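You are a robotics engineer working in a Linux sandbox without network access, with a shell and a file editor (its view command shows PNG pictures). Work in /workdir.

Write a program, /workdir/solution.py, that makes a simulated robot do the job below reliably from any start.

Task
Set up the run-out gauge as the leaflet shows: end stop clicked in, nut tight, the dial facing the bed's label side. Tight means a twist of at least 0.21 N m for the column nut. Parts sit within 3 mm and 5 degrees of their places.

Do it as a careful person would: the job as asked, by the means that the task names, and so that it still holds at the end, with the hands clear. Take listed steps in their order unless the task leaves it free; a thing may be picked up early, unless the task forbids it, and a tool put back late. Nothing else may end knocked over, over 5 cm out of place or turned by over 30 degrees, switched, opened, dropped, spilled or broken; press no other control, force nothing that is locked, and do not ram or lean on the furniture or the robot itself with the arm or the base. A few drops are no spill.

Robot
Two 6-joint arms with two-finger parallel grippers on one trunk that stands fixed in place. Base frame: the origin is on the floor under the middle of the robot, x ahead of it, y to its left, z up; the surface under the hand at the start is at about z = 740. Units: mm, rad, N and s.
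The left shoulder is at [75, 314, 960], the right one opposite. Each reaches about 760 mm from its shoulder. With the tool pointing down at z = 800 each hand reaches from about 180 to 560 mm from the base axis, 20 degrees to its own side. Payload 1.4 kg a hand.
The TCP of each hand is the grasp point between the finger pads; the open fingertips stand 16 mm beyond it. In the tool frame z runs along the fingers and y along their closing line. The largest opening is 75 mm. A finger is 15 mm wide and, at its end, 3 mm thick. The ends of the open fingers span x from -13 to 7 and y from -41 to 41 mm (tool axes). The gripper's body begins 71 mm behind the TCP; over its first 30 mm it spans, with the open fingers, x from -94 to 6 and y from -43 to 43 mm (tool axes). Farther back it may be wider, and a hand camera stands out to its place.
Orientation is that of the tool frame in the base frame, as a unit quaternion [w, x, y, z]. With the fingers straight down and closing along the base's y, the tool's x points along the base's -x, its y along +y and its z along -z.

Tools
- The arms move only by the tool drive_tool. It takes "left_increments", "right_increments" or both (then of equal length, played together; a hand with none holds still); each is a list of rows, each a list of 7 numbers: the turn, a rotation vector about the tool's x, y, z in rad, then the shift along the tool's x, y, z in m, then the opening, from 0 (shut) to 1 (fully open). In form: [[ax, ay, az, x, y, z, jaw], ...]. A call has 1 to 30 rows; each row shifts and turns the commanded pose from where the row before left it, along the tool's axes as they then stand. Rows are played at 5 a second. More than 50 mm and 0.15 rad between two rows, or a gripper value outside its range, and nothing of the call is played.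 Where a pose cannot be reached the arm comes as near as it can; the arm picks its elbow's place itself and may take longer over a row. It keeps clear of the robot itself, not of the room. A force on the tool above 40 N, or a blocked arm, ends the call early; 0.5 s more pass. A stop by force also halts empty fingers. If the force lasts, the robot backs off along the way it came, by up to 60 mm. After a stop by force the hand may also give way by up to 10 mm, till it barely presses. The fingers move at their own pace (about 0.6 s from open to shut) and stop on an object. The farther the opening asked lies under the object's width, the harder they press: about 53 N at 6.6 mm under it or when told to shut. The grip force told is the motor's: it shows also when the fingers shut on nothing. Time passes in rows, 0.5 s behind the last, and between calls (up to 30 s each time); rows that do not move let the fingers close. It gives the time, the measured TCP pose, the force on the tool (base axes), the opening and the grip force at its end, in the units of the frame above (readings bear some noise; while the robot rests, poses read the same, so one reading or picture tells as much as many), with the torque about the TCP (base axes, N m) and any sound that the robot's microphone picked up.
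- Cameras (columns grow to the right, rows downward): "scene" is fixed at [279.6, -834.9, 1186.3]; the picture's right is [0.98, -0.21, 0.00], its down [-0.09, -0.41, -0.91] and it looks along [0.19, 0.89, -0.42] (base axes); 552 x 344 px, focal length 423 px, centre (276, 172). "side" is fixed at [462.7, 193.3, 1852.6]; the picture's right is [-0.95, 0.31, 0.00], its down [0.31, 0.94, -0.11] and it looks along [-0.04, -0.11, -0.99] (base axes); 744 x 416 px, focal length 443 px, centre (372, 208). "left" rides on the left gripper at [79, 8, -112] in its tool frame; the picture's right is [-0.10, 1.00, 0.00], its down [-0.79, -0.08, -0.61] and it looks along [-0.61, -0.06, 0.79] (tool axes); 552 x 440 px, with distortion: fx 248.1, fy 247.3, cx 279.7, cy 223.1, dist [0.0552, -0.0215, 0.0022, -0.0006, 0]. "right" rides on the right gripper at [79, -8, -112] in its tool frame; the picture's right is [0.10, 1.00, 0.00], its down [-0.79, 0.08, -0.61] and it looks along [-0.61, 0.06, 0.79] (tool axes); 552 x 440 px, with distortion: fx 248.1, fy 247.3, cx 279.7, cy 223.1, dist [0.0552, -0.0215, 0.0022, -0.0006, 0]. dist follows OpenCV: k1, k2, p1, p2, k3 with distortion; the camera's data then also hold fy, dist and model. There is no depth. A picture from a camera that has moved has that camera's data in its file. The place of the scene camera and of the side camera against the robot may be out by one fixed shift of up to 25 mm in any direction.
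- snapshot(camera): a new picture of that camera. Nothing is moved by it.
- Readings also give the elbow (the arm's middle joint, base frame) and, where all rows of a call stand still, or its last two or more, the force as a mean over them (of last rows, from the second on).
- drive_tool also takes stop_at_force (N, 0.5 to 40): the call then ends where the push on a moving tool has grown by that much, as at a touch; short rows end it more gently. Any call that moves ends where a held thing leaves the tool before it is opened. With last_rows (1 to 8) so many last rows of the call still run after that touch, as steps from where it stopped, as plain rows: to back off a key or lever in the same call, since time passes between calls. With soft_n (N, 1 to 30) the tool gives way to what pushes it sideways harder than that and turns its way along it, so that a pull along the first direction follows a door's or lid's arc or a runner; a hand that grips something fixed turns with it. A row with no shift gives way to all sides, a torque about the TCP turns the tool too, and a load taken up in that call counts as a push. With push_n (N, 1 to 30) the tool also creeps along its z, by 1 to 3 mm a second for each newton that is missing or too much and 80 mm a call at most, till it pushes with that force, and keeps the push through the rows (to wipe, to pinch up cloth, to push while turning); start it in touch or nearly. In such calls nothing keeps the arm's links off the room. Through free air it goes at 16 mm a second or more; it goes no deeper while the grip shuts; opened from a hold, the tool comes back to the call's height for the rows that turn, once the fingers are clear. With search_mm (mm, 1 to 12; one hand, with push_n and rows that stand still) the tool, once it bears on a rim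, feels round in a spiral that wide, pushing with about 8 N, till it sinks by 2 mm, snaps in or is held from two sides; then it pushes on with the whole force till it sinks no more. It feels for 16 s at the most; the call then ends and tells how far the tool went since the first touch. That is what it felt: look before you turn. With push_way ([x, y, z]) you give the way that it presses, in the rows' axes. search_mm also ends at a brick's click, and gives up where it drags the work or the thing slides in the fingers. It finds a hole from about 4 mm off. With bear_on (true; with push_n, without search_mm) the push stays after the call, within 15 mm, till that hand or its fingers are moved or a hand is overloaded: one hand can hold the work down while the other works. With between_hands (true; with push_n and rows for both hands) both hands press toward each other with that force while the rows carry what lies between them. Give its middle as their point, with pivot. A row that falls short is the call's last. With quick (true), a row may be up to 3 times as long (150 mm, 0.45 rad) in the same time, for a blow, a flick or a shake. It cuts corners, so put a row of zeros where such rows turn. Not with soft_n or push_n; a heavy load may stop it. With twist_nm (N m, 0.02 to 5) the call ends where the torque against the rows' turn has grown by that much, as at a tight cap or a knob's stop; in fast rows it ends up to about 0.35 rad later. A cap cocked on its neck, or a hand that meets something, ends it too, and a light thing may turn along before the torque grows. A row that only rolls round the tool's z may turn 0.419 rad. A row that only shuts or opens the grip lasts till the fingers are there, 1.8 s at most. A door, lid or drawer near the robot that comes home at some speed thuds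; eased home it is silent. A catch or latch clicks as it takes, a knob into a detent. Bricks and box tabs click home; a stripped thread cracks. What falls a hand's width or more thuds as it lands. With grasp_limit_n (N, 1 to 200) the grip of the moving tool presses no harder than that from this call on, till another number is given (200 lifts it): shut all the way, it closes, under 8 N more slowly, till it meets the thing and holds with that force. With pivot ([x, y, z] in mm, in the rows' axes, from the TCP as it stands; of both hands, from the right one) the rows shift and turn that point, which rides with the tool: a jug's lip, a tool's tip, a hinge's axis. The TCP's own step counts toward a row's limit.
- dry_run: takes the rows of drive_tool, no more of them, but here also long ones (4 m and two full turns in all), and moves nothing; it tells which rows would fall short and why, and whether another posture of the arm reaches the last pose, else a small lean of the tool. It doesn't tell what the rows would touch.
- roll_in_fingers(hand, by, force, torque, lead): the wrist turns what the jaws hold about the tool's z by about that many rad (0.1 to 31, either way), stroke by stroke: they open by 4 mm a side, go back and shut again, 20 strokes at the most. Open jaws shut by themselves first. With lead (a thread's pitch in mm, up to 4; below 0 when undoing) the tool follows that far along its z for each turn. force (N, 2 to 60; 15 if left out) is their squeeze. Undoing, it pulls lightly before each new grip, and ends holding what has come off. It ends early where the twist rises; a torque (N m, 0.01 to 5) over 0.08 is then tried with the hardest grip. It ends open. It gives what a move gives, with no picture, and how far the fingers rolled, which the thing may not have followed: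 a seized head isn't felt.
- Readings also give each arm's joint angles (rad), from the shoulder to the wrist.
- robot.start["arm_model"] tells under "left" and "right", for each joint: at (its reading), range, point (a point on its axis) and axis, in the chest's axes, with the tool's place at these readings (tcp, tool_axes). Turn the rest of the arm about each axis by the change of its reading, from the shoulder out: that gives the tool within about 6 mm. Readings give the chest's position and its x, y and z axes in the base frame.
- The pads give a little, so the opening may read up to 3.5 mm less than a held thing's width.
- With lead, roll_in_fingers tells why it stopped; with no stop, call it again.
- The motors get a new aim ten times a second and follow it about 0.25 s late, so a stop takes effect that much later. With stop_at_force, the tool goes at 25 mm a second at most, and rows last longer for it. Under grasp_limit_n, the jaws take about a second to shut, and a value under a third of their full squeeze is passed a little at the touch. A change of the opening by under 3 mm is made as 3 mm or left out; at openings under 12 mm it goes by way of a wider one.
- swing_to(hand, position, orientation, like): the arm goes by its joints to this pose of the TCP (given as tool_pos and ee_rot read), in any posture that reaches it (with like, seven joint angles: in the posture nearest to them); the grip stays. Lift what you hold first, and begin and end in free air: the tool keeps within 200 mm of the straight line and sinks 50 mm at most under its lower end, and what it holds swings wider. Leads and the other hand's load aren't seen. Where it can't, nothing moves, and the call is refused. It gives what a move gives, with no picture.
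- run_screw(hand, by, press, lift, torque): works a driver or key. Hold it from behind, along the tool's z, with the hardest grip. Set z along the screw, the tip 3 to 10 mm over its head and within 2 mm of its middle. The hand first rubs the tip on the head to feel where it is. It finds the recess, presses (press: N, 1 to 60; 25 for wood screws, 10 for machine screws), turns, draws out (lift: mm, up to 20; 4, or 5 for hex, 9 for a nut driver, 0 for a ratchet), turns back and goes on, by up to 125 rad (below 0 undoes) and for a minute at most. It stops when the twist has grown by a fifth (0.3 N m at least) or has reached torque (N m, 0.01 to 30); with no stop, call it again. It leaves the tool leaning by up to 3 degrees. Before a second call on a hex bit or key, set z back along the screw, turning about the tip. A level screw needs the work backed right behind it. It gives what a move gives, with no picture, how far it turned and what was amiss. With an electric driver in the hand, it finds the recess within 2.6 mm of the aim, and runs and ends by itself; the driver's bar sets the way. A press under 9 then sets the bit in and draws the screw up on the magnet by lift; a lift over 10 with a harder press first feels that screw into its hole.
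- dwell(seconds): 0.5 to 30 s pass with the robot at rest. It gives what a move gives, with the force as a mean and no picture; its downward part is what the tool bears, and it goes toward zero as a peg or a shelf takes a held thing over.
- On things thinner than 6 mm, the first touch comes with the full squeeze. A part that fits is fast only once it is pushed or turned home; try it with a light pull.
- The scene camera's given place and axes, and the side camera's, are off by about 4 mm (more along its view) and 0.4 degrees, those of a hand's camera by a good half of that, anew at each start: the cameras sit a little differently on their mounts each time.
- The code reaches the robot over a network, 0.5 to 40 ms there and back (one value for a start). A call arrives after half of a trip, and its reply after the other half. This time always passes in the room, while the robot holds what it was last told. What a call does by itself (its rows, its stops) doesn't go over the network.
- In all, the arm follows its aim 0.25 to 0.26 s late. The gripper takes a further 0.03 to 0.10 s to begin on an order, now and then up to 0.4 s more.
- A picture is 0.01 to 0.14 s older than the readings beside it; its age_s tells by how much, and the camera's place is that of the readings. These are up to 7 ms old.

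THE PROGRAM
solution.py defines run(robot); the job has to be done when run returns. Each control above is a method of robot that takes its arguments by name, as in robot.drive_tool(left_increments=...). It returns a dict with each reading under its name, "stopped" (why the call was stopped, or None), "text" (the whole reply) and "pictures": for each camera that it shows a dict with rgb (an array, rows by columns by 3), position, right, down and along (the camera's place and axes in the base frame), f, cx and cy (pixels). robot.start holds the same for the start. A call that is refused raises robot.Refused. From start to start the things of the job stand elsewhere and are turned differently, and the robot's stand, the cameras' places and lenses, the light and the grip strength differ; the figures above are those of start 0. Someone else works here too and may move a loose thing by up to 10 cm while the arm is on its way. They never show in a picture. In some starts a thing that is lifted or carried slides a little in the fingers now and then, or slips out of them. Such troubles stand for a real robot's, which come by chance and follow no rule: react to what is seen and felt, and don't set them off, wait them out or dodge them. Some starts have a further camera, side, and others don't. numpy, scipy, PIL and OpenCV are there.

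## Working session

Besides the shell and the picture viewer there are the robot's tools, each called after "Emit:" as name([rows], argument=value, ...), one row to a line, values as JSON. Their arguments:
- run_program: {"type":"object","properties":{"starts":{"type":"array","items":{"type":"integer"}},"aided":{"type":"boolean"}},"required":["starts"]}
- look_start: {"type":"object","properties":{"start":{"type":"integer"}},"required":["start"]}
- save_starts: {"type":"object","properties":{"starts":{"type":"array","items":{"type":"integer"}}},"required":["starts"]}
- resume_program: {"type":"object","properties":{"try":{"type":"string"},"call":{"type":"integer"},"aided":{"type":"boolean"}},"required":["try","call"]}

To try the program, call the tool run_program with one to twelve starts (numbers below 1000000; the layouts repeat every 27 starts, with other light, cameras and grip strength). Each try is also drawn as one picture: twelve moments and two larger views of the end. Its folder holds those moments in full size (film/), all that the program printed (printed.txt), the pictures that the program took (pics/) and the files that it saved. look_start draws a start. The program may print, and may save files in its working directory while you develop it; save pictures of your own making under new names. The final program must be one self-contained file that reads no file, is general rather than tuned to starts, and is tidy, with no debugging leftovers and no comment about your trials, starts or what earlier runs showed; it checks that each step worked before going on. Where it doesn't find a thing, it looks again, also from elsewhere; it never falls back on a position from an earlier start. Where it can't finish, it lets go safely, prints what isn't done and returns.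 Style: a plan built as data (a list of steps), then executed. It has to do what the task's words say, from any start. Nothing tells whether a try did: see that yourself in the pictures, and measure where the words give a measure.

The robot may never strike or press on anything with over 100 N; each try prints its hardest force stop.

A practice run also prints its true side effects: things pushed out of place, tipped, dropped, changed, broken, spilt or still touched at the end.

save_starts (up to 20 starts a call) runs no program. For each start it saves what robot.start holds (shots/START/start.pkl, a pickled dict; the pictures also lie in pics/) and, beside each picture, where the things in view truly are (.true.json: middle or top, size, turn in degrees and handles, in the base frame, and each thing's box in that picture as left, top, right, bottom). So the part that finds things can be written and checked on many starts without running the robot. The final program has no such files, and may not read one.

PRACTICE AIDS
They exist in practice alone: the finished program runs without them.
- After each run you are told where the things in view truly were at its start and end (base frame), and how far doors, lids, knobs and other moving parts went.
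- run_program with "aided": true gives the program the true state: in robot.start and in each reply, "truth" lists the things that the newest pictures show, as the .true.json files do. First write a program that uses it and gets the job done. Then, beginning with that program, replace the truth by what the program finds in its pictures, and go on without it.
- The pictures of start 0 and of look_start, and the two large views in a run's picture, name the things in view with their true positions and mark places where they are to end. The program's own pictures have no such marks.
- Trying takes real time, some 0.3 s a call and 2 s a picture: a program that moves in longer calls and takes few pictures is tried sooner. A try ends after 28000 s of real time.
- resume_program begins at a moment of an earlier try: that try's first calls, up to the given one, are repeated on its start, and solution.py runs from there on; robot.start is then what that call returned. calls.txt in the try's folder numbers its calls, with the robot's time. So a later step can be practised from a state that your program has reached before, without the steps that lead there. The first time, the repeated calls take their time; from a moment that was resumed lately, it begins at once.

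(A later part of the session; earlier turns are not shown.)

```bash
cd /workdir && cat src/e_plan.py src/f_move.py
```

```text
# ------------------------------------------------------------------------------------------- planning

ROOM = 25.   # a clearance beyond this is as good as any
POST = Shape(9).rod(110, 0, 150).done()


def placed(balls, poses):
    return np.concatenate([apply(poses, balls[:, :3]), np.broadcast_to(balls[:, 3:], (len(poses), len(balls), 1))], -1)


def skin_balls(shape, step, radius):
    return np.pad(shape.skin(step), ((0, 0), (0, 1)), constant_values=radius)


def gaps(balls, solids):
    """The least gap between each set of balls and the solids."""
    least = np.full(len(balls), ROOM)
    low, high = balls[..., :3].min(1), balls[..., :3].max(1)
    for shape, M in solids:
        corners = apply(M, np.array(box(*zip(shape.low, shape.high))))
        sets = np.flatnonzero(((low < corners.max(0) + ROOM) & (high > corners.min(0) - ROOM)).all(1))
        points = apply(inverse(M), balls[sets, :, :3])
        k, i = np.nonzero(((points > shape.low - ROOM) & (points < shape.high + ROOM)).all(-1))
        for part in np.array_split(np.arange(len(k)), len(k) // 20000 + 1) if len(k) else ():
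            np.minimum.at(least, sets[k[part]], shape.gap(points[k[part], i[part]]) - balls[sets[k[part]], i[part], 3])
    return least


def clearance(cell, arm, balls, ignore=(), other=False):
    """The least gap from each set of balls to the table, the things, the unseen surroundings and the robot."""
    if not len(balls):
        return np.zeros(0)
    solids = [(t.shape, t.pose) for t in cell.things if t.known and t not in ignore and t is not arm.held]
    solids += [(TRUNK, HERE), (POST, cell.other(arm).foot)] + (cell.other(arm).solids() if other else [])
    height = balls[..., 2] - TABLE
    outside = (balls[..., :2] @ cell.fence[:, :2].T + cell.fence[:, 2]).max(-1, initial=-1e3)
    free = np.minimum(height - cell.floor, np.maximum(75 + height / 4 - outside, height - 310)) - balls[..., 3]
    return np.minimum(free.min(1), gaps(balls, solids))


def hand_clearance(cell, arm, tools, opening, ignore=()):
    return np.concatenate([clearance(cell, arm, placed(hand_balls(opening), some), ignore)
                           for some in np.array_split(tools, len(tools) // 600 + 1)])


def link_balls(frames):
    return np.concatenate([placed(skin_balls(LINKS[k], 40, 8), frames[k]) for k in (2, 3)], 1)


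def way_clearance(cell, arm, joints, ignore=()):
    """The clearance of the whole arm, with what it holds, at each set of joint angles."""
    frames = arm.frames_at(joints)
    balls = [placed(hand_balls(round(arm.opening)), frames[-1]), link_balls(frames)]
    if arm.held:
        balls.append(placed(skin_balls(arm.held.shape, 8, 0), frames[-1] @ arm.held.local))
    return clearance(cell, arm, np.concatenate(balls, 1), ignore, True)


def joint_line(arm, a, b, step):
    """Joint angles from a (left out) to b, so many that the hand moves by step at most from one to the next."""
    tools = link_frames(arm.side, np.linspace(a, b, 9))[-1]
    length = 8 * max(max(distance, 260 * angle) for distance, angle in map(apart, tools, tools[1:]))
    return np.linspace(a, b, int(max(length, 220 * np.abs(b - a).max()) / step) + 2)[1:]


def find_way(cell, arm, tool, room=18):
    """Corners of a way through joint space to a tool pose, with so much room except near its ends; or None."""
    ends = np.array([arm.joints, arm.solve(tool)])
    tools = arm.frames_at(ends)[-1]
    end_room = way_clearance(cell, arm, ends)
    if end_room[1] < 2 or np.isinf(arm.strain(tool, .02)):
        return None

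    @lru_cache(None)
    def is_free(a, b):
        joints = joint_line(arm, np.array(a), np.array(b), 16)
        points = arm.frames_at(joints)[-1][:, :3, 3]
        need = end_room - 2 + .15 * np.maximum(np.linalg.norm(points[:, None] - tools[:, :3, 3], axis=-1) - 35, 0)
        return (way_clearance(cell, arm, joints) > np.minimum(need.min(1), room)).all()

    def exits(M):
        inward = unit((arm.foot[:3, 3] - M[:3, 3]) * [1, 1, 0])
        poses = np.array([pose(p=up * Z + near * inward) @ M @ shift(z=-back) for up, near, back in (
            (50, 0, 0), (0, 0, 70), (60, 20, 50), (130, 30, 0), (110, 110, 0), (180, 90, 0), (20, 90, 40))])
        return [()] + [(tuple(q),) for q in arm.solve(poses[np.isfinite(arm.strain(poses))])]

    rest = arm.solve(shift(45, arm.side * 90) @ rest_pose(arm))
    middles = [(), (tuple(rest),)] + [(tuple(np.clip(q, JOINT_LOW + .2, JOINT_HIGH - .2)),) for q in
                                      (ends.mean(0) + rest) / 2 + cell.rng.normal(0, .3, (6, 6))]
    first, last = [(tuple(q),) for q in ends]
    leave = [a for a in exits(tools[0]) if not a or is_free(*first, *a)]
    arrive = [b for b in exits(tools[1]) if not b or is_free(*b, *last)]
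    ways = [first + a + middle + b + last for a, middle, b in product(leave, middles, arrive)]
    for way in sorted(ways, key=lambda way: np.linalg.norm(np.diff(way, axis=0), axis=1).sum() + .15 * len(way)):
        if all(is_free(a, b) for a, b in zip(way, way[1:])):
            return np.array(way)
    return None


def rest_pose(arm):
    return shift(230, -arm.side * 400, 990) @ turn(Y, -15 * DEG) @ DOWN


SIGHT = np.array([-np.sin(18 * DEG), 0, np.cos(18 * DEG)])   # where the camera's view is free, tool axes
ATTITUDES = combine(spins(Z, 18), turn(Y, np.arange(0, -80, -12) * DEG), DOWN, turn(Z, np.arange(-75, 76, 25) * DEG))


def viewpoints(cell, arm, target, distance, liking, keep_off):
    """Free tool poses whose camera looks at a point, best first; liking gives a cost by line of sight."""
    sights, tools, costs = ATTITUDES[:, :3, :3] @ SIGHT, [], []
    for scale, cost in ((1, 0), (1.25, .5), (1.6, 1.2)):
        tools.append(pose(p=target - sights * distance * scale) @ ATTITUDES @ pose(p=-arm.camera.local[:3, 3]))
        moved = np.linalg.norm(arm.solve(tools[-1]) - arm.joints, axis=1)
        costs.append(cost + liking(sights) + .5 * arm.strain(tools[-1]) + .15 * moved)
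    tools, costs = np.concatenate(tools), np.concatenate(costs)
    order = np.argsort(costs)[:min(400, np.isfinite(costs).sum())]
    for batch in np.array_split(order, len(order) // 25 + 1) if len(order) else ():
        room = gaps(placed(hand_balls(round(arm.opening)), tools[batch]), keep_off)
        yield from tools[batch[np.minimum(room, way_clearance(cell, arm, arm.solve(tools[batch]))) > 18]]


def pressing_pose(cell, thing):
    """The arm, and the pose of its shut fingers on a thing's top, that press down with the least give."""
    attitudes = combine(spins(Z, 18), turn(Y, np.arange(0, -45, -4) * DEG), DOWN)
    corners = TIP + np.clip(-40 * attitudes[:, 2, :1], -4, 4) * X
    tools = pose(p=(thing.pose @ shift(z=thing.shape.high[2]))[:3, 3]) @ attitudes @ pose(p=-corners)
    choices = []
    for arm in cell.arms:
        near = tools[np.isfinite(arm.strain(tools) + arm.strain(shift(z=40) @ tools))]
        for tool in near[hand_clearance(cell, arm, near, 0, [thing]) > 8]:
            choices.append((100 * np.linalg.norm(arm.give(arm.solve(tool))) + .3 * arm.strain(tool), arm, tool))
    if not choices:
        raise Trouble(f'no hand can press on the {thing.kind.name}')
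    _, arm, tool = min(choices, key=lambda choice: choice[0])
    return arm, inverse(thing.pose) @ tool


@dataclass
class Move:
    """What to do next with a part: a grip on it (in its frame), and where it is to be first."""
    what: str   # 'pick', 'nudge', 'fit', 'set down', 'hand over' or 'turn'
    cost: float
    arm: Arm = None
    tool: np.ndarray = None
    width: float = 0
    place: np.ndarray = None   # in the room, or for a fit in the frame of the goal
    thing: Thing = None        # what a nudge moves


class Route:
    """The cheapest way to get a part to its goal: in one grip, or with set-downs or a hand-over."""
    SET_DOWN, HAND_OVER = 2.5, 4.
    IN_THE_AIR = combine(shift((340, 410, 410), (0, -70, 70), (940, 970, 970)),
                         pose(Rotation.random(700, random_state=1).as_matrix()))

    def __init__(self, cell, thing, goal, depth):
        self.cell, self.thing, self.kind, self.depth = cell, thing, thing.kind, depth
        self.goals = goal @ self.kind.symmetry
        self.to_go = {arm: self.stance(arm, self.goals, self.kind.tools, self.kind.widths, depth).min(1)
                      + self.kind.costs for arm in cell.arms}
        self.stations = None

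    def stance(self, arm, places, tools, widths, depth):
        """Costs of gripping or letting go, by grip and by the part's place."""
        tools = (places[None] @ tools[:, None]).reshape(-1, 4, 4)
        widths, cost = np.repeat(widths, len(places)), arm.strain(tools)
        low = apply(tools, np.array([[7, 0, 16], [-94, 0, -38], [89, 0, -104]]))[..., 2].min(1) < TABLE
        cost[low | (tools[:, 2, 2] > .2)] = np.inf
        k = np.flatnonzero(np.isfinite(cost))
        cost[k] += .3 * (arm.strain(shift(z=depth + 15) @ tools[k]) + arm.strain(tools[k] @ shift(z=-50)))
        cost[k] += (np.arccos(np.clip(-tools[k, 2, 2], -1, 1)) / (45 * DEG)) ** 2
        for width in np.unique(widths):
            k, room = np.flatnonzero(np.isfinite(cost) & (widths == width)), ROOM
            for opening, back in ((opening_for(width), 0), (width, 0), (opening_for(width), 30)):
                room = np.minimum(room, hand_clearance(self.cell, arm, tools[k] @ shift(z=-back), opening, [self.thing]))
                cost[k[room < 1.2]] = np.inf
                k, room = k[room >= 1.2], room[room >= 1.2]
            cost[k] += 2 / room
        return cost.reshape(-1, len(places))

    def free_spots(self):
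        """A few places on the table, among the things, with the most room round them."""
        x, y = np.meshgrid(np.arange(220, 620, 12), np.arange(-420, 520, 12))
        spots = np.c_[x.ravel(), y.ravel(), np.full(x.size, TABLE + 6)]
        room = np.minimum(85, 45 + self.kind.shape.radius - (spots[:, :2] @ self.cell.field[:, :2].T
                                                             + self.cell.field[:, 2]).max(1) * 2)
        for other in self.cell.things:
            if other.known and other is not self.thing:
                room = np.minimum(room, other.shape.gap(apply(inverse(other.pose), spots)))
        worth = room + 15 * (room > self.kind.shape.radius + 8)
        chosen = [np.argmax(worth - .12 * np.abs(np.linalg.norm(spots[:, :2] - arm.foot[:2, 3], axis=1) - reach))
                  for arm, reach in product(self.cell.arms, (290, 420))]
        return spots[np.unique(chosen)] * [1, 1, 0]

    def on_the_table(self, rests):
        """The part at the free spots, turned every way in which it has room."""
        rests = [pose(p=-self.kind.middle(M) * [1, 1, 0]) @ M for M in rests]
        places = combine(pose(p=self.free_spots()), spins(Z, 18), rests)
        return places[self.room_round(self.thing, places) > 8]

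    def room_round(self, thing, places):
        others = [(t.shape, t.pose) for t in self.cell.things if t.known and t is not thing]
        return gaps(placed(skin_balls(thing.shape, 8, 0), places), others)

    def add_stations(self):
        """Lets the cost to go of every grip profit from setting the part down and taking it anew."""
        kind, self.stations = self.kind, self.on_the_table(self.kind.stands)
        if len(self.stations):
            at = {arm: self.stance(arm, self.stations, kind.tools, kind.widths, 5) + .3 * kind.costs[:, None]
                  for arm in self.cell.arms}
            for _ in range(2):
                self.from_station = np.min([(at[arm] + self.to_go[arm][:, None]).min(0) for arm in at], 0)
                for arm in at:
                    self.to_go[arm] = np.minimum(self.to_go[arm], self.SET_DOWN + (at[arm] + self.from_station).min(1))

    def hand_overs(self, giver, tools, widths):
        """For each of the giver's grips, the best hand-over."""
        taker, kind = self.cell.other(giver), self.kind
        best = np.argsort(self.to_go[taker])[:max(12, 160 // len(kind.symmetry))]
        best = best[np.isfinite(self.to_go[taker][best])]
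        if not len(best):
            return [Move('hand over', np.inf)] * len(tools)
        takes, grips = combine(kind.symmetry, kind.tools[best]), np.tile(best, len(kind.symmetry))
        places = self.IN_THE_AIR @ pose(p=-kind.shape.centre)
        take_cost = np.array([taker.strain(places @ take) for take in takes]) + self.to_go[taker][grips, None]
        moves = []
        for tool, width in zip(tools, widths):
            cost = take_cost + giver.strain(places @ tool)
            room = np.zeros(len(takes))
            for wide in np.unique(kind.widths[grips]):
                k = np.flatnonzero((kind.widths[grips] == wide) & np.isfinite(cost.min(1)))
                if len(k):
                    room[k] = np.min([gaps(placed(hand_balls(a), takes[k]), hand_solids(tool, b)) for a, b in (
                        (opening_for(wide), width), (wide, opening_for(width)), (wide, width))], 0)
            cost += np.where(room > 4, 10 / np.maximum(room, 4), np.inf)[:, None] + self.HAND_OVER
            moves.append(Move('hand over', np.inf))
            for k, s in zip(*np.unravel_index(np.argsort(cost, None)[:15], cost.shape)):
                if np.isfinite(cost[k, s]) and self.can_meet(giver, places[s] @ tool, places[s] @ takes[k]):
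                    moves[-1] = Move('hand over', cost[k, s], taker, takes[k], kind.widths[grips[k]], places[s])
                    break
        return moves

    def can_meet(self, giver, give, take):
        """Whether both arms have room at these poses and can back off from them."""
        for arm, tool, facing in ((giver, give, take), (self.cell.other(giver), take, give)):
            tools, other = tool @ shift(z=(0, -70)), self.cell.other(arm)
            if not np.isfinite(arm.strain(tools)).all():
                return False
            links, hand = link_balls(arm.frames_at(arm.solve(tools))), placed(hand_balls(FULL_OPENING), tools)
            if min(gaps(links, other.solids(other.solve(facing))).min(),
                   clearance(self.cell, arm, np.concatenate([links, hand], 1), [self.thing]).min()) < 20:
                return False
        return True

    def pick(self):
        """The grip to begin with."""
        kind, places, moves = self.kind, self.thing.pose @ self.kind.symmetry, []
        lift = self.depth if self.thing.parent else 5
        cost = {arm: self.stance(arm, places, kind.tools, kind.widths, lift) + .5 * kind.costs[:, None]
                for arm in self.cell.arms}

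        def move(arm, grip, to_go):
            return Move('pick', cost[arm][grip].min() + to_go, arm,
                        kind.symmetry[cost[arm][grip].argmin()] @ kind.tools[grip], kind.widths[grip])

        def best():
            for arm in cost:
                grip = np.argmin(cost[arm].min(1) + self.to_go[arm])
                moves.append(move(arm, grip, self.to_go[arm][grip]))
            return min(moves, key=lambda m: m.cost)

        if best().cost > self.SET_DOWN + 3.5:
            self.add_stations()
        if best().cost > self.HAND_OVER + 5:
            for arm in cost:
                grips = np.argsort(cost[arm].min(1))[:np.isfinite(cost[arm].min(1)).sum()]
                grips = np.r_[grips[:24], grips[24::len(grips) // 32 + 1]]
                for grip, over in zip(grips, self.hand_overs(arm, kind.tools[grips], kind.widths[grips])):
                    moves.append(move(arm, grip, over.cost))
        if np.isinf(best().cost):
            moves.append(self.odd_grip(self.thing.pose, lift))
        for nudges in (self.swings, self.clearings, self.shoves):
            if np.isinf(best().cost):
                moves += nudges()
        return best()

    def odd_grip(self, place, lift):
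        """The best of many finer and shallower grips, for a part that lies where no usual grip can be had."""
        kind, moves = self.kind, [Move('pick', np.inf)]
        tools = combine(kind.twins[:2], kind.tools, pose(p=PAD), turn(Y, np.arange(3) * 2.5 * DEG), pose(p=-PAD))
        widths = np.resize(np.repeat(kind.widths, 3), len(tools))
        places = combine(shift(z=(2.5, 5)), place, kind.symmetry)
        for arm in self.cell.arms:
            cost = self.stance(arm, places, tools, widths, lift) + .1 * (places[:, 2, 3] - place[2, 3])
            for k, s in zip(*np.unravel_index(np.argsort(cost, None)[:np.isfinite(cost).sum()], cost.shape)):
                if kind.admits(tool := inverse(place) @ places[s] @ tools[k], widths[k]):
                    moves.append(Move('pick', cost[k, s], arm, tool, widths[k]))
                    break
        return min(moves, key=lambda m: m.cost)

    def nudges(self, thing, places, touch):
        """Pushes with the shut fingers that take a thing to each of the places; it stands at the third."""
        cell, tilts, rolls = self.cell, np.arange(0, 58, 3) * DEG, np.arange(-90, 91, 30) * DEG
        arm = min(cell.arms, key=lambda arm: apart(arm.foot, thing.pose)[0])
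        outward = turn(Z, np.arctan2(*(thing.pose - arm.foot)[1::-1, 3]))
        attitudes = outward @ turn(Y, -tilts) @ DOWN @ turn(Z, rolls)[:, None] @ pose(p=-TIP)
        tools = pose(p=(places @ touch)[:, None, None, :3, 3]) @ attitudes   # by place, roll and tilt
        room = np.reshape([hand_clearance(cell, arm, some.reshape(-1, 4, 4), 0, [thing] if k else [])
                           for k, some in enumerate(tools)], tools.shape[:3])
        room[3:][self.room_round(thing, shift(z=4) @ places[3:]) < 2] = 0
        cost = np.where(room > 2, arm.strain(tools) + 2 * tilts + 4 / np.maximum(room, 2), np.inf)
        for last, worst in enumerate(np.maximum.accumulate(cost.min(2))):
            if last > 3 and np.isfinite(worst.min()):
                path = [tools[k, worst.argmin(), cost[k, worst.argmin()].argmin()] for k in range(last + 1)]
                yield Move('nudge', .3 * worst.min(), arm, inverse(thing.pose) @ path, place=places[last], thing=thing)

    def swings(self):
        """Nudges on one end of the part that swing it round till a hand can grip it."""
        thing, half = self.thing, self.kind.shape.high
        for side, end in product((1, -1), repeat=2) if not thing.parent and thing.pose[2, 2] > .9 else ():
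            touch, pivot = shift(side * (half[0] + 4), end * .78 * half[1], 7.5), shift(y=-end * .37 * half[1])
            places = thing.pose @ pivot @ turn(Z, side * end * np.arange(-16, 97, 8) * DEG) @ inverse(pivot)
            for move in self.nudges(thing, places, touch):
                move.cost += self.odd_grip(move.place, 5).cost
                yield move

    def clearings(self):
        """Nudges that move an emptied store a little out of the way."""
        for store in self.cell.things:
            if store.kind in (RACK, REST, HOLDER) and not store.nudged and apart(store.pose, self.thing.pose)[0] < 200:
                if not any(t.parent is store for t in self.cell.things):
                    for way in (X, -X, Y, -Y):
                        places = store.pose @ pose(p=np.outer(np.arange(-2, 5) * 9.5, way))
                        touch = pose(p=-way * (store.shape.high + 4) + .65 * store.shape.corners[0][:, 2].max() * Z)
                        for move in list(self.nudges(store, places, touch))[-1:]:
                            home, store.local = store.local, move.place
                            move.cost += min(m.cost for m in (self.odd_grip(self.thing.pose, 5), *self.swings()))
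                            store.local = home
                            yield move

    def shoves(self):
        """Nudges that get a fallen part away from what it lies against."""
        thing = self.thing
        body = apply(thing.pose, thing.shape.skin(3)) - thing.middle
        for way in spins(Z, 24)[:, :3, 0] if thing.fell else ():
            rear = (body[np.abs(body @ np.cross(way, Z)) < 7] @ way).min()
            touch = inverse(thing.pose) @ pose(p=thing.middle + (rear - 4) * way)
            places = pose(p=np.outer(np.arange(-2, 5), way) * np.c_[[4, 4, 0, 12, 12, 12, 12]]) @ thing.pose
            for move in list(self.nudges(thing, places, touch))[-1:]:
                move.cost += self.odd_grip(move.place, 5).cost
                yield move

    def strokes(self):
        """The grip that can turn the part furthest about its upright axis, and its lowest and highest angle."""
        best, step = (Move('turn', np.inf), 0, 0), 5 * DEG
        for arm in self.cell.arms:
            costs = self.stance(arm, self.goals[0] @ spins(Z, 72), self.kind.tools, self.kind.widths, self.depth)
            for tool, width, cost in zip(self.kind.tools, self.kind.widths, np.tile(costs, 2)):
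                for first, count in product(np.flatnonzero(np.isfinite(cost[:72])), range(7, 37, 2)):
                    total = cost[first:first + count + 1].max() + 60 / count
                    if total < best[0].cost:
                        best = Move('turn', total, arm, tool, width), first * step, (first + count) * step
        return best

    def put_aside(self, arm):
        """A place on the table where the arm can leave the part, as it would lie if it can."""
        kind, tool = self.kind, inverse(self.thing.local)[None]
        for rest in (*kind.stands, *kind.falls, kind.resting(pose(self.thing.pose[:3, :3]))):
            places = combine(self.on_the_table([rest]), kind.symmetry[::max(1, len(kind.symmetry) // 24)])
            cost = self.stance(arm, shift(z=2.5) @ places, tool, np.array([arm.width]), 5)[0] if len(places) else np.inf
            if np.isfinite(cost).any():
                return Move('set down', cost.min(), arm, place=places[cost.argmin()])
        raise Trouble(f'there is no place to leave the {kind.name}')

    def carry(self, arm, width):
        """Where to take the part from the grip that the arm has on it."""
        tool, widths = inverse(self.thing.local)[None], np.array([width])
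        cost = self.stance(arm, self.goals, tool, widths, self.depth)[0]
        moves = [Move('fit', cost.min(), arm, place=self.kind.symmetry[cost.argmin()])]
        if moves[0].cost > self.SET_DOWN + 4:
            if self.stations is None:
                self.add_stations()
            if len(self.stations):
                places = combine(self.stations, self.kind.symmetry[:2])
                cost = self.stance(arm, places, tool, widths, 5)[0] + self.SET_DOWN
                cost += np.repeat(self.from_station, len(places) // len(self.stations))
                moves.append(Move('set down', cost.min(), arm, place=places[cost.argmin()]))
        if min(m.cost for m in moves) > self.HAND_OVER + 4:
            moves += self.hand_overs(arm, tool, widths)
        best = min(moves, key=lambda m: m.cost)
        return best if np.isfinite(best.cost) else self.put_aside(arm)


# --------------------------------------------------------------------------------------------- motion

def travel(cell, arm, tool):
    """Takes the hand through free air to a pose; the other hand makes room if it has to."""
    cell.attempt = arm, tool
    way = find_way(cell, arm, tool)
    if way is None and not cell.other(arm).held and park(cell, cell.other(arm)):
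        way = find_way(cell, arm, tool)
    if way is None:
        way = find_way(cell, arm, tool, 7)
    if way is None:
        raise Trouble(f'no free way for the {arm.name} hand')
    follow_way(arm, way)


def follow_way(arm, way):
    legs = [np.r_[joint_line(arm, a, b, 30), [b]] for a, b in zip(way, way[1:])]
    stopped = arm.follow(np.vstack(legs))['stopped']
    if stopped:
        raise Trouble(f'the {arm.name} arm was stopped on its way: {stopped}')


def park(cell, arm):
    """Takes a hand to its resting place; True if it has moved."""
    way = find_way(cell, arm, rest_pose(arm)) if apart(arm.pose, rest_pose(arm))[0] > 30 else None
    if way is not None:
        follow_way(arm, way)
    return way is not None


def line(arm, tool, step=12, **options):
    """Moves the hand straight to a pose, by step mm a row."""
    distance, angle = apart(arm.pose, tool)
    return arm.follow(arm.solve(between(arm.pose, tool, int(max(distance, 260 * angle) / step) + 1)), **options)


def settle(arm, tool, within=1.2):
    """Repeats a move until the readings agree with the pose."""
    for _ in range(3):
        distance, angle = apart(arm.pose, tool)
        if max(distance, 60 * angle) < within:
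            break
        line(arm, tool, 6)


def look_at(cell, arm, target, distance, liking, keep_off=()):
    """Points an arm's camera at a target; False if there is no way to."""
    for tool in islice(viewpoints(cell, arm, target, distance, liking, keep_off), 4):
        way = find_way(cell, arm, tool)
        if way is not None:
            follow_way(arm, way)
            return True
    return False


def from_above(sights):
    return 6 * (1 + sights[:, 2])


def approach(cell, arm, grip):
    """Takes the open hand to a place behind a grip, from which its camera sees the thing."""
    tools = np.array([shift(z=up) @ grip @ shift(z=-back) for up, back in ((10, 60), (25, 40), (0, 45), (0, 30))])
    for tool in tools[np.isfinite(arm.strain(tools))]:
        if way_clearance(cell, arm, arm.solve(tool[None]))[0] > 6:
            return travel(cell, arm, tool)
    travel(cell, arm, tools[-1])
```

```bash
cd /workdir && cat src/b_shape.py | sed -n 120,346p
```

```text
        far = np.maximum(np.linalg.norm(sight, axis=1, keepdims=True), radius * 1.01)
        for sign in (1, -1):
            n = (radius * sight + sign * np.sqrt(far ** 2 - radius ** 2) * np.cross(axis, sight)) / far ** 2
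            on = ((n * r[:, 7:10]).sum(1) >= 0) & ((n * r[:, 10:13]).sum(1) > 0)
            points.append((r[:, :3] + radius * n)[on])
            tangents.append(axis[on])
        return np.vstack(points), np.vstack(tangents)

    @lru_cache(None)
    def sketches(self):
        """From each side in ALL_ROUND: short strokes (both ends) spread over the edges in sight, and their length."""
        strokes, lengths = [], []
        for side in ALL_ROUND:
            eye = self.centre + 240 * side
            points, tangents = self.contour(eye)
            run = np.cumsum(np.linalg.norm(np.cross(tangents, side), axis=1) * ~self.hides(eye, points, -.35))
            k = np.searchsorted(run, np.linspace(.003, .997, 144) * run[-1])
            strokes.append([points[k], points[k] + tangents[k]])
            lengths.append(run[-1])
        return np.array(strokes), np.array(lengths) / max(lengths)

    @lru_cache(None)
    def skin(self, step):
        """Points spread over the surface, the corners among them."""
        points = list(self.corners)
        for corners in self.corners:
            for triangle in corners[ConvexHull(corners).simplices]:
                n = int(2 * np.ptp(triangle, axis=0).max() / step) + 1
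                i, j = np.nonzero(np.add.outer(np.arange(n + 1), np.arange(n + 1)) <= n)
                points.append(np.c_[i, j, n - i - j] @ triangle / n)
        points = np.vstack(points)
        points = points[self.gap(points) > -.1]
        return points[np.unique(np.round(points / step), axis=0, return_index=True)[1]]


# ---------------------------------------------------------------------------------------- the gripper

PAD = np.array([-.5, 0, 9])   # the point of the finger pads that is set on a part
TIP = np.array([1.5, 0, 16])  # the middle of the shut fingers' end
FULL_OPENING = 75.
FINGER_SLICES = ((16, -4, 0, 2.8), (6, -14.8, .3, 4.5), (-10, -27.6, .8, 7.4), (-26, -41, 1.3, 15),
                 (-34, -62, 1.5, 26), (-38, -94, 1.6, 34), (-54, -94, 2, 34))   # z, far x, inner y, outer y


def finger_shape(side):
    shape = Shape(1.5)
    slices = [[(x, side * y, z) for x in (far, 7) for y in (inner, outer)] for z, far, inner, outer in FINGER_SLICES]
    for upper, lower in zip(slices, slices[1:]):
        shape.hull(upper + lower)
    outer = ((3.1, 14), (5.6, 0), (6.85, -8), (9.5, -16), (19.6, -40))
    inner = ((-5.9, 14), (-14.75, 6), (-21.6, -2), (-40, -26))
    shape.wire([(7, side * y, z) for y, z in outer], X)
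    shape.wire([(x, side * (16 - z) * .03, z) for x, z in inner], -side * Y)
    return shape.wire([(5, 0, 16), (-2, 0, 16)], -side * Y).done()


def box(*sides):
    return list(product(*sides))


FINGERS = {side: finger_shape(side) for side in (1, -1)}
PALM = Shape(9).hull(box((-95, 7), (-50, 50), (-78, -52))).rod(58, -200, -78, x=-44).done()
CAMERA = Shape().block(25, 42, -21, 0, frame=shift(79, 0, -112) @ turn(Y, -37.5 * DEG)).hull(
    box((-16, 80), (-12, 12), (-126, -110))).done()
LINKS = {1: Shape().hull(box((-38, 38), (-42, 42), (-35, 300))).done(),
         2: Shape().hull(box((-35, 35), (-38, 38), (-35, 35)) + box((30, 280), (-36, 36), (28, 95))).done(),
         3: Shape().hull(box((-45, 62), (-36, 36), (-105, 0))).done()}
TRUNK = Shape().hull(box((-250, 125), (-420, 420), (0, 945))).done()


def opening_for(width):
    return min(width + 16, FULL_OPENING)


@lru_cache(None)
def hand_balls(opening):
    """The hand as balls (x, y, z, radius) in the tool frame; they grow away from the fingertips."""
    parts = [PALM.skin(20), CAMERA.skin(12)]
    for side, finger in FINGERS.items():
        fine, coarse = finger.skin(5), finger.skin(13)
        parts.append(np.r_[fine[fine[:, 2] > -2], coarse[coarse[:, 2] <= -2]] + side * opening / 2 * Y)
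    points = np.vstack(parts)
    return np.c_[points, np.clip(-.1 * points[:, 2], 0, 4)]


# ------------------------------------------------------------------------------------------ the parts

FLIP = spins(Y, 2)
ALONG_X, UPSIDE_DOWN = turn(Y, np.pi / 2), turn(Y, np.pi)
BED_TOP, SOCKET_TOP, STOP_X, BAR_Y = 18, 46, -128.5, -22


def notched_walls(shape, length, notches, floor):
    """Two walls with notches for the rollers' axles."""
    ends = [-length / 2] + [y + side * 4.4 for y in notches for side in (-1, 1)] + [length / 2]
    for x in (-10.4, 10.4):
        shape.block(6.1, length, 9, floor, x=x)
        for a, b in zip(ends[::2], ends[1::2]):
            shape.block(6.1, b - a, floor - 1, 41, x=x, y=(a + b) / 2)
    return shape


def bed_shape():
    shape = Shape(2.5).block(290, 124, 1, BED_TOP - .4, 5.3)
    shape.step = 1.5
    shape.block(34, 34, BED_TOP - 1, SOCKET_TOP - .6, 3.3, y=36, foot=False).mark(14.1, 14.1, SOCKET_TOP - .6, y=36)
    for x, y in product((-75, 75), (-19, 19)):
        shape.rod(7.9, BED_TOP - 1, 27.5, x=x, y=BAR_Y + y, foot=False)
    shape.mark(10.1, 10.1, BED_TOP - .4, 5.05, x=STOP_X, y=BAR_Y)
    return shape.mark(56.5, 13.3, BED_TOP - .4, y=-51.7)


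def stand_shape():
    shape = notched_walls(Shape().block(26.9, 57.2, .5, 15.3), 57.2, (-16.5, 16.5), 31)
    return shape.bore(8, .5, 15.3, 4, y=-19).bore(8, .5, 15.3, 4, y=19)


def rest_shape():
    shape = Shape(2).block(156.5, 44, 1, 5.5, 2.8)
    for x in (-68, 68):
        shape.block(12, 42, 4, 20, x=x).block(12, 16.4, 19, 26, x=x, y=-12.8).block(12, 16.4, 19, 26, x=x, y=12.8)
    return shape


def dial_shape():
    case = shift(z=34) @ turn(X, np.pi / 2)
    shape = Shape().rod(55.6, -8.5, 8.5, frame=case).mark(51, 51, 8.5, 25.5, frame=case)
    return shape.rod(15, 0, 8).rod(8, -21.5, 1).rod(4.2, -38, -20)


@dataclass
class Grip:
    """A way to take a part: where the pads go, the axis they close along, and how poor a hold it is."""
    centres: list
    axis: np.ndarray
    width: float
    cost: float = 0


@dataclass(eq=False)
class Kind:
    """A kind of thing: its model, its colours, and the ways it can be gripped and can lie."""
    name: str
    shape: Shape
    colours: tuple
    grips: tuple = ()
    symmetry: np.ndarray = field(default_factory=lambda: HERE[None])
    stands: tuple = (HERE,)   # orientations in which it may be set down on the table
    falls: tuple = ()         # further orientations in which it may come to lie
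    marks: tuple = ()         # colours, each with points where it shows
    twins: tuple = (HERE,)    # turns after which it looks nearly the same
    telltale: tuple = ()      # two corners of the box in which those looks differ

    def __post_init__(self):
        self.shape.done()
        self.round = len(self.symmetry) > 4
        self.stands, self.falls = ([self.resting(M) for M in poses] for poses in (self.stands, self.falls))
        tools, self.widths, self.costs = np.zeros((0, 4, 4)), np.zeros(0), np.zeros(0)
        for grip in self.grips:
            across = unit(np.cross(grip.axis, Z if abs(grip.axis[2]) < .9 else Y))
            frame = pose(np.c_[across, grip.axis, np.cross(across, grip.axis)])
            for tool in combine(pose(p=grip.centres), frame, spins(Z, 2), spins(Y, 48), pose(p=-PAD)):
                if not (np.abs(self.symmetry[:, None] @ tool - tools).max((2, 3)) < .01).any():
                    tools = np.r_[tools, [tool]]
                    self.widths, self.costs = np.r_[self.widths, grip.width], np.r_[self.costs, grip.cost]
        usable = np.array(list(map(self.admits, tools, self.widths)), bool)
        self.tools, self.widths, self.costs = tools[usable], self.widths[usable], self.costs[usable]

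    def admits(self, tool, width):
        """Whether a hand at this pose clears the part when open, and meets it only with the pads when shut."""
        return all(self.shape.gap(apply(tool, hand_balls(opening)[:, :3])).min() > least
                   for opening, least in ((opening_for(width), 2.5), (width, -.8)))

    def distance(self, A, B):
        """How far the corners of the part's box lie apart at two poses, symmetry allowed for."""
        corners = np.array(box(*zip(self.shape.low, self.shape.high)))
        return np.linalg.norm(apply(A @ self.symmetry, corners) - apply(B, corners), axis=-1).max(-1).min()

    def middle(self, M):
        return (M @ [*self.shape.centre, 1])[..., :3]

    def resting(self, M):
        """The orientation M, lowered on to the table."""
        low = apply(M, np.vstack(self.shape.corners))[:, 2].min()
        return shift(z=TABLE - (0 if 0 <= low <= 1 else low)) @ M


def heights(*zs):
    return [(0, 0, z) for z in zs]


BED = Kind('bed', bed_shape(), ('teal',), marks=(('white', box(range(-26, 27, 4), (-56, -47.5), [18.5])),))
RACK = Kind('roller rack', notched_walls(Shape(2).block(60, 184, 1, 11.7, 4.7), 176, (-69, -23, 23, 69), 31),
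            ('cream',), symmetry=spins(Z, 2))
REST = Kind('bar rest', rest_shape(), ('cream',), symmetry=spins(Z, 2))
HOLDER = Kind('holder', Shape(2.5).block(168, 56, 1, 41.6, 4.6).mark(7.3, 7.3, 41.6, 3.65, x=54.4), ('cream',),
              marks=(('brass', box([-62], [0], range(50, 96, 5))),))
STAND = Kind('roller stand', stand_shape(), ('blue',),
             (Grip(heights(21), X, 27), Grip(heights(12), Y, 58, 1.5), Grip([(10.4, 0, 20.7)], Z, 41, 2.5)), spins(Z, 2),
             falls=(ALONG_X, turn(X, np.pi / 2), UPSIDE_DOWN))
ROLLER = Kind('roller', Shape().rod(32, -7, 7).rod(7.8, -20, 20), ('steel',),
              (Grip(heights(0), Z, 40), Grip([(13, 0, 0)], Z, 14, 1), Grip(heights(0), X, 32, 1)),
              combine(FLIP, spins(Z, 36)), (), (ALONG_X, turn(Y, 47 * DEG)))
STOP = Kind('end stop', Shape().rod(14.7, 0, 57.7).rod(9.6, -12, 1), ('brass',),
            (Grip(heights(30, 48), X, 15), Grip(heights(14), X, 15, .3), Grip(heights(4), X, 15, 1)), spins(Z, 24), (), (ALONG_X, HERE))
COLUMN = Kind('column', Shape().block(18.8, 18.8, 0, 48.3).block(13.4, 13.4, -27, 1).block(11.9, 11.9, 47, 60)
              .rod(6.5, 59, 79), ('dark',),
              (Grip(heights(14, 34), X, 19), Grip(heights(5, 43), X, 19, 1), Grip(heights(-16), X, 13.5, 2)),
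              spins(Z, 4), (), (ALONG_X, HERE))
BAR = Kind('test bar', Shape(2.5).rod(9, -120, 120), ('steel',),
           (Grip(heights(0), X, 9), Grip(heights(32), X, 9, .5), Grip(heights(55), X, 9, 3)), combine(FLIP, spins(Z, 24)), (), (ALONG_X,))
DIAL_ARM = Kind('dial arm', Shape().block(26, 86, .7, 13.7, 5.5).bore(12.1, .7, 13.7, y=29)
                .bore(8, .7, 13.7, 4, y=-29), ('orange',),
                (Grip([(0, 0, 12)], X, 26), Grip([(0, y, 12) for y in (-32, -16, 16, 32)], X, 26, .7),
                 Grip(box((-7, 7), (-14, 14), [7.2]), Z, 13, 3)),
                falls=(ALONG_X,), twins=spins(Z, 2), telltale=((-8, -37, 0), (8, 37, 15)))
NUT = Kind('column nut', Shape().rod(27.8, 3.8, 13.8).rod(18, .7, 5).bore(8.2, .7, 13.8, 4.1), ('brass',),
           (Grip(heights(12), X, 28), Grip(heights(5.5), X, 28, 2), Grip([(9, 0, 7.2)], Z, 13, 3)),
           spins(Z, 24), falls=(ALONG_X, UPSIDE_DOWN))
DIAL = Kind('dial', dial_shape(), ('white', 'dark'),
            (Grip([(0, -3, 34), (0, 3, 34)], X, 55),
             *(Grip([(0, -3, 34), (0, 3, 34)], turn(Y, a * DEG)[:3, 0], 55, .4) for a in (-60, -40, -20, 20, 40, 60)),
             Grip([(0, 0, 34), (-12, 0, 42), (12, 0, 42)], Y, 18, .4)),
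            stands=(turn(X, np.pi / 2), turn(X, -np.pi / 2)),
            twins=combine(shift(z=34), spins(Y, 36), shift(z=-34)), telltale=((-8, -8, -40), (8, 8, 6)),
            marks=(('white', box((-9, 0, 9), [-9.5], (25, 34, 43))), ('dark', box((-9, 0, 9), [9.5], (25, 34, 43)))))
```

```bash
cd /workdir && cat dev/hooks.py dev/r11.py dev/r1.py dev/n.sh dev/s.py dev/st.py; ls runs | tail -12
```

```text
# ======================= dev hooks
import pickle, os, time, traceback, builtins
np.set_printoptions(precision=2,suppress=True,linewidth=200)
exec(open('/workdir/dev/draw.py').read())
class Logged:
    def __init__(s,robot):
        s.robot=robot; s.start=robot.start; s.Refused=robot.Refused; s.n=0; s.f=open('log.pkl','wb'); s.last=robot.start; s.truth=robot.start.get('truth'); s.dump('start',{},robot.start)
    def dump(s,name,kw,r):
        r=dict(r)
        if r.get('pictures'): r['pictures']={c:{**p,'rgb':cv2.imencode('.png',p['rgb'])[1]} for c,p in r['pictures'].items() if c in('left','right')}
        pickle.dump((name,kw,r),s.f); s.f.flush()
    def __getattr__(s,name):
        def call(**kw):
            r=getattr(s.robot,name)(**kw); s.n+=1; s.dump(name,kw,r)
            if name!='snapshot': s.last=r
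            elif r.get('truth'): s.truth=r['truth']
            return r
        return call
class Pk(pickle.Pickler):
    def persistent_id(s,o):
        if isinstance(o,Logged): return 'robot'
        if isinstance(o,dict) and 'left_tool_pos' in o: return 'reply'
        if isinstance(o,Kind): return 'K'+o.name
        if isinstance(o,Step): return 'P'+o.name
        if isinstance(o,Shape):
            for k in KINDS:
                if k.shape is o: return 'S'+k.name
class Un(pickle.Unpickler):
    def persistent_load(s,i):
        if i=='robot': return s.robot
        if i=='reply': return s.robot.start
        if i[0]=='P': return [p for p in PLAN if p.name==i[1:]][0]
        k=[k for k in KINDS if k.name==i[1:]][0]
        return k if i[0]=='K' else k.shape
    def find_class(s,m,n): return globals()[n] if n in('Job','Cell','Arm','Thing','Frame','Filter','Move') else super().find_class(m,n)
KINDS=[BED,RACK,REST,HOLDER,STAND,ROLLER,STOP,COLUMN,BAR,DIAL_ARM,NUT,DIAL]
import types, sys
_m=types.ModuleType('solmod'); sys.modules['solmod']=_m
for _c in (Job,Cell,Arm,Thing,Frame,Filter,Move): _c.__module__='solmod'; setattr(_m,_c.__name__,_c)
NOTE=open('notes.txt','w'); R=[None]; T0=time.time()
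def fmt(a):
    if isinstance(a,(float,np.floating)): return '%.2f'%a
    if isinstance(a,(list,np.ndarray)) and len(a) and isinstance(a[0],(float,np.floating)): return '['+' '.join('%.1f'%x for x in a)+']'
    return str(a)
def note(*a): print('%4d'%(R[0].n if R[0] else 0),*map(fmt,a),file=NOTE,flush=True)
def save_state(job,tag):
    Pk(open('state_%s.pkl'%tag,'wb')).dump(job); note('== state',tag,'call',R[0].n+R[0].base,'real %.0fs'%(time.time()-T0))
    open('state_%s.call'%tag,'w').write(str(R[0].n+R[0].base))
def load_state(robot,path):
    u=Un(open(path,'rb')); u.robot=robot; robot.base=int(open(path.replace('.pkl','.call')).read()); return u.load()
os.makedirs('ov',exist_ok=True)
_observe=Cell.observe
def observe(self,arm,view=None,last=(),within=380):
    view=view or self.snapshot(arm); before={t:inverse(arm.camera.pose)@t.pose for t in last}
    fits=_observe(self,arm,view,last,within)
    cv2.imwrite('ov/%04d.jpg'%R[0].n,overlay(self,arm,view,2,fits),[cv2.IMWRITE_JPEG_QUALITY,88])
    note('   see',arm.name[0],' '.join('%s %s'%(t.kind.name.split()[-1],'%.2f/%.2f d%.1f'%(fits[t].found,fits[t].shown,t.kind.distance(before[t],fits[t].pose)) if fits.get(t) else 'none') for t in last))
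    return fits
Cell.observe=observe
_pick=Job.pick
def pick(self,thing,move,*a):
    note('pick',thing.kind.name,move.arm.name,'cost',move.cost,'tilt %.0f'%(np.arccos(-(thing.pose@move.tool)[2,2])/DEG),'w',move.width,'at',thing.middle); _pick(self,thing,move,*a)
    note('held, off plan',to_vector(move.tool@thing.local)/[1,1,1,DEG,DEG,DEG],'opening',move.arm.opening)
Job.pick=pick
def begin(robot):
    robot=R[0]=Logged(robot); robot.base=0; return robot
def resume(robot,run,tag):
    robot=begin(robot); job=load_state(robot,glob.glob(f'/workdir/runs/{run}*/state_{tag}.pkl')[0])
    for t in job.cell.things:
        if not hasattr(t,'stored'): t.stored=isinstance(t.parent,Thing) and not t.fitted
        if not hasattr(t,'nudged'): t.nudged=False
    for a in job.cell.arms: a.failed=[]; a.reply=robot.start
    job.cell.attempt=None
    return job
import glob
def off(thing,base,goal): return to_vector(inverse(base.pose@goal)@thing.pose)/[1,1,1,DEG,DEG,DEG]
def words(r): return ' | '.join(l for l in r['text'].split('\n') if not l.startswith(('left','right','chest','time','stops so')))[:400]
def guarded(f):
    def run(robot):
        try: f(robot)
        except Exception: note(traceback.format_exc()); print(traceback.format_exc()[-200:])
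    return run
def truth_of(cell,*names):
    T=cell.robot.truth or []
    return ' '.join('%s:%s,%s,%s'%(t['name'].split()[-1],[int(x) for x in t['centre']],int(t['yaw']),t['tilt']) for t in T if t['name'] in names)
def _log(name):
    f=getattr(Job,name)
    def g(s,*a): note('>>',name); return f(s,*a)
    setattr(Job,name,g)
for _n in ('nudge','set_down','hand_over','search'): _log(_n)
def go(job,first=0,last=99):
    try:
        for i,step in list(enumerate(PLAN))[first:last]:
            note('## step',i,step); job.do(step); save_state(job,i+1)
        print('DONE')
    except Trouble as e: note('GAVE UP',e); print('GAVE UP',step,e)
    if last==99: job.withdraw()
    note('end real %.0fs'%(time.time()-T0))
# full run with forced drops (by opening the fingers on the way to the hover) at some steps
_travel=travel; DROP=set(); STEP=[None]
_hover=Job.hover
def hover(s,step,move):
    i=PLAN.index(step)
    if i in DROP:
        DROP.remove(i); cell=s.cell; arm=move.arm; park(cell,cell.other(arm))
        way=find_way(cell,arm,shift(z=step.depth+14)@s.seat(step,move)@inverse(arm.held.local))
        if way is not None:
            path=np.vstack([joint_line(arm,a,b,30) for a,b in zip(way,way[1:])]); arm.follow(path[:max(1,int(len(path)*RNG.uniform(.15,.7)))])
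        note('>> DROP',arm.held.middle); arm.set_opening(arm.width+14); arm.set_opening(0)
    return _hover(s,step,move)
Job.hover=hover
@guarded
def run(robot):
    global RNG
    n=int(os.getcwd().split('start')[-1]); RNG=np.random.default_rng(n)
    DROP.update(((1,4,10),(3,7,12),(5,9,14),(2,6,11))[n%4])
    go(Job(begin(robot)))
@guarded
def run(robot):
    go(Job(begin(robot)))
#!/bin/bash
# compact notes of a run
for d in /workdir/runs/$1*; do echo "# $(basename $d)"; grep -v ' see \|== state\|carry fit' $d/notes.txt | cut -c1-170 | awk '/peck/{printf "%s:%s,%s,%s ", $3,$8,$9,$10; next} {print}'; done
# very compact summary of runs:  dev/s.py 028
import sys,glob,re
for d in sorted(sum((glob.glob(f'/workdir/runs/{a}*') for a in sys.argv[1:]),[])):
    out=[]; pk=0; step=''
    try: lines=open(d+'/notes.txt').read().split('\n')
    except Exception: continue
    for l in lines:
        w=l.split()
        if len(w)<2: continue
        if w[1]=='##': step=w[3]; pk=0
        elif w[1]=='peck': pk+=1
        elif w[1]=='stroke': pk+=1
        elif w[1]=='confirm': out.append('%s:%d/%.1f/%.1f'%(step,pk,float(w[2]),float(w[3]))); pk=0
        elif w[1]=='>>': out.append('['+w[2]+'@'+w[0]+']')
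        elif w[1]=='wider': out.append('w@'+w[0])
        elif w[1] in('TROUBLE','GAVE','end'): out.append('<%s %s>'%(w[0],' '.join(w[1:])[:110]))
        elif 'Error' in l: out.append('<<%s>>'%l[:150])
    print(d.split('/')[-1],' '.join(out))
# offline access to saved states
exec(open('/workdir/dev/lib.py').read())
KINDS=[BED,RACK,REST,HOLDER,STAND,ROLLER,STOP,COLUMN,BAR,DIAL_ARM,NUT,DIAL]
class Un(pickle.Unpickler):
    def persistent_load(s,i):
        if i in('robot','reply'): return None
        if i[0]=='P': return [p for p in PLAN if p.name==i[1:]][0]
        k=[k for k in KINDS if k.name==i[1:]][0]
        return k if i[0]=='K' else k.shape
    def find_class(s,m,n): return globals()[n] if m=='solmod' else super().find_class(m,n)
def state(run,tag): return Un(open(glob.glob(f'/workdir/runs/{run}*/state_{tag}.pkl')[0],'rb')).load()
030_start64
030_start65
030_start66
030_start67
031_start73
031_start75
031_start76
031_start77
031_start86
031_start87
031_start90
031_start96
```

```bash
cd /workdir && python dev/s.py 031
```

```text
031_start73 1:2/0.5/0.4 2:1/0.5/0.4 [DROP@91] <93 TROUBLE fit the first roller the roller has slipped out of the fingers> [search@95] [hand_over@113] 3:3/0.5/0.3 <157 TROUBLE fit the second roller the roller has slipped out of the fingers> [search@159] 4:3/0.3/0.5 5:3/0.6/0.4 6:5/0.6/0.7 [DROP@286] <288 TROUBLE fit the end stop the end stop has slipped out of the fingers> [search@290] [set_down@312] [hand_over@332] 7:4/1.1/0.4 8:0/1.0/0.4 w@395 9:4/0.2/0.2 10:2/1.2/0.1 11:4/1.0/2.0 [DROP@485] <487 TROUBLE fit the nut the column nut has slipped out of the fingers> [search@489] <513 TROUBLE fit the nut the column is not where it was> [search@515] <530 TROUBLE fit the nut the column is not where it was> [search@532] <549 TROUBLE fit the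 nut the column is not where it was> [search@551] <582 TROUBLE fit the nut the bed is not to be found> [search@584] <614 TROUBLE fit the nut the bed is not to be found> <614 GAVE UP the bed is not to be found> <617 end real 1259s>
031_start75 1:2/0.6/0.6 [DROP@62] <64 TROUBLE fit the second stand the roller stand has slipped out of the fingers> [search@66] [hand_over@84] 2:2/0.7/0.5 3:3/0.7/0.2 4:4/0.5/0.6 5:3/0.6/0.4 [DROP@219] <221 TROUBLE fit the fourth roller the roller has slipped out of the fingers> [search@223] [hand_over@241] 6:3/0.8/0.6 7:2/1.0/0.3 8:0/1.6/0.5 [set_down@339] <362 TROUBLE fit the column the right hand has not got to where it was sent> <367 TROUBLE fit the column the right hand has not got to where it was sent> 9:4/0.1/0.1 10:2/3.6/1.4 <417 TROUBLE fit the test bar the test bar does not sit in its place> w@423 10:2/2.7/0.3 <448 TROUBLE fit the test bar the test bar does not sit in its place> 10:2/2.9/1.6 <481 TROUBLE fit the test bar the test bar does not sit in its place> w@487 w@499 10:2/0.8/0.2 [DROP@532] <534 TROUBLE fit the dial arm the dial arm has slipped out of the fingers> [search@536] <551 TROUBLE fit the dial arm the dial arm is not where it was> [search@553] 11:4/1.2/2.2 12:2/0.4/0.7 13:22/0.5/0.5 w@832 14:7/1.5/1.9 <852 end real 2248s>
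031_start76 [DROP@35] <37 TROUBLE fit the first stand the roller stand has slipped out of the fingers> [search@39] 1:2/0.1/0.2 <75 TROUBLE fit the second stand the left arm was stopped on its way: stopped in row 7 (left hand): the held thing> [set_down@89] 2:1/0.9/0.8 3:3/0.4/0.2 [DROP@176] <178 TROUBLE fit the second roller the roller has slipped out of the fingers> [search@180] [hand_over@199] 4:3/0.8/0.1 5:3/0.3/0.4 6:3/0.4/0.5 7:3/1.0/0.8 8:0/1.5/0.3 w@367 9:4/0.2/0.4 [DROP@392] <394 TROUBLE fit the test bar the test bar has slipped out of the fingers> [search@396] <402 TROUBLE fit the test bar no hand can grip the test bar> <404 TROUBLE fit the test bar no hand can grip the test bar> <406 TROUBLE fit the test bar no hand can grip the test bar> <408 TROUBLE fit the test bar no hand can grip the test bar> <410 TROUBLE fit the test bar no hand can grip the test bar> <410 GAVE UP no hand can grip the test bar> <413 end real 851s>
031_start77 [search@20] 1:2/0.5/0.8 2:2/0.8/0.3 [DROP@94] <96 TROUBLE fit the first roller the roller has slipped out of the fingers> [search@98] 3:3/0.6/0.1 4:5/0.4/0.1 5:3/0.4/0.3 6:4/0.5/0.5 [DROP@244] <246 TROUBLE fit the end stop the end stop has slipped out of the fingers> [search@248] <268 TROUBLE fit the end stop the end stop has slipped out of the fingers> [search@270] [hand_over@289] w@310 7:2/0.6/0.7 8:0/1.2/0.2 w@354 9:4/0.3/0.7 <379 TROUBLE fit the test bar the test bar has slipped out of the fingers> [search@381] 10:2/1.6/1.3 11:5/1.3/2.2 [DROP@467] <469 TROUBLE fit the nut the column nut has slipped out of the fingers> [search@471] 12:2/0.7/2.0 13:17/0.7/1.5 [hand_over@666] w@684 w@688 w@691 14:7/2.2/0.9 <708 end real 1819s>
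031_start86 1:2/0.1/0.4 2:2/0.7/0.2 3:4/0.6/1.1 4:3/0.4/0.7 [DROP@153] <155 TROUBLE fit the third roller the roller has slipped out of the fingers> [search@157] [set_down@176] 5:3/0.7/0.2 6:3/0.7/1.0 7:2/0.2/0.3 8:0/1.0/0.2 <306 TROUBLE fit the column the left hand has not got to where it was sent> 9:5/0.4/0.1 10:2/0.9/1.2 [set_down@372] 11:5/1.1/2.6 w@437 12:2/0.2/0.9 13:17/0.7/1.5 [hand_over@619] [DROP@637] <639 TROUBLE fit the dial the dial has slipped out of the fingers> [search@641] [hand_over@671] 14:6/1.6/1.9 <710 end real 1793s>
031_start87 1:2/0.7/0.7 [DROP@65] <67 TROUBLE fit the second stand the roller stand has slipped out of the fingers> [search@69] [hand_over@88] <93 TROUBLE fit the second stand the roller stand is not where it was> [hand_over@95] <101 TROUBLE fit the second stand the roller stand is not where it was> [set_down@103] <109 TROUBLE fit the second stand the left hand has not got to where it was sent> [set_down@111] <115 TROUBLE fit the second stand the left hand has not got to where it was sent> [set_down@117] <121 TROUBLE fit the second stand the left hand has not got to where it was sent> <121 GAVE UP the left hand has not got to where it was sent> [set_down@123] <128 end real 266s>
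031_start90 1:2/0.8/0.8 2:2/0.4/0.6 3:2/0.8/0.7 4:3/0.5/0.2 [DROP@152] <154 TROUBLE fit the third roller the roller has slipped out of the fingers> [search@156] [hand_over@176] w@185 w@188 5:2/0.7/0.1 6:2/0.6/0.4 7:3/1.0/2.2 8:0/1.1/0.2 [set_down@305] <307 TROUBLE fit the column the right hand has not got to where it was sent> [set_down@310] [set_down@333] [set_down@354] [set_down@378] [set_down@400] [set_down@422] <430 TROUBLE fit the column the column cannot be brought to its place> [set_down@448] [set_down@472] [set_down@494] [set_down@515] [set_down@539] [set_down@562] <570 TROUBLE fit the column the column cannot be brought to its place> <588 TROUBLE fit the column the left hand has not got to where it was sent> <609 TROUBLE fit the column the left hand has not got to where it was sent> 9:12/0.4/0.5 <655 TROUBLE fit the test bar the test bar has slipped out of the fingers> [search@657] w@676 10:2/2.0/0.1 <719 TROUBLE fit the dial arm the dial arm has slipped out of the fingers> [search@721] [set_down@742] 11:3/1.4/2.2 12:2/0.8/0.8 13:25/1.1/1.0 [nudge@1020] [set_down@1046] [DROP@1071] <1073 TROUBLE fit the dial the dial has slipped out of the fingers> [search@1075] w@1100 14:5/1.1/1.8 <1117 end real 2545s>
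031_start96 [DROP@34] <36 TROUBLE fit the first stand the roller stand has slipped out of the fingers> [search@38] [hand_over@60] 1:2/0.4/0.9 <94 TROUBLE fit the second stand the left arm was stopped on its way: stopped in row 5 (left hand): the held thing> 2:2/0.7/0.4 3:4/0.8/0.2 [DROP@174] <176 TROUBLE fit the second roller the roller has slipped out of the fingers> [search@178] 4:3/0.3/0.4 5:3/0.5/0.2 6:5/0.7/0.3 7:3/0.5/0.2 8:0/1.4/0.5 9:4/0.4/0.3 <368 TROUBLE fit the test bar the test bar is not where it was> [search@370] [DROP@385] <387 TROUBLE fit the test bar the test bar has slipped out of the fingers> [search@389] w@418 10:2/0.4/0.0 w@429 [nudge@429] w@433 [nudge@443] [nudge@453] <462 TROUBLE fit the dial arm no hand can grip the dial arm> <466 TROUBLE fit the dial arm no hand can grip the dial arm> <470 TROUBLE fit the dial arm no hand can grip the dial arm> <474 TROUBLE fit the dial arm no hand can grip the dial arm> <478 TROUBLE fit the dial arm no hand can grip the dial arm> <482 TROUBLE fit the dial arm no hand can grip the dial arm> <482 GAVE UP no hand can grip the dial arm> <485 end real 1027s>
```

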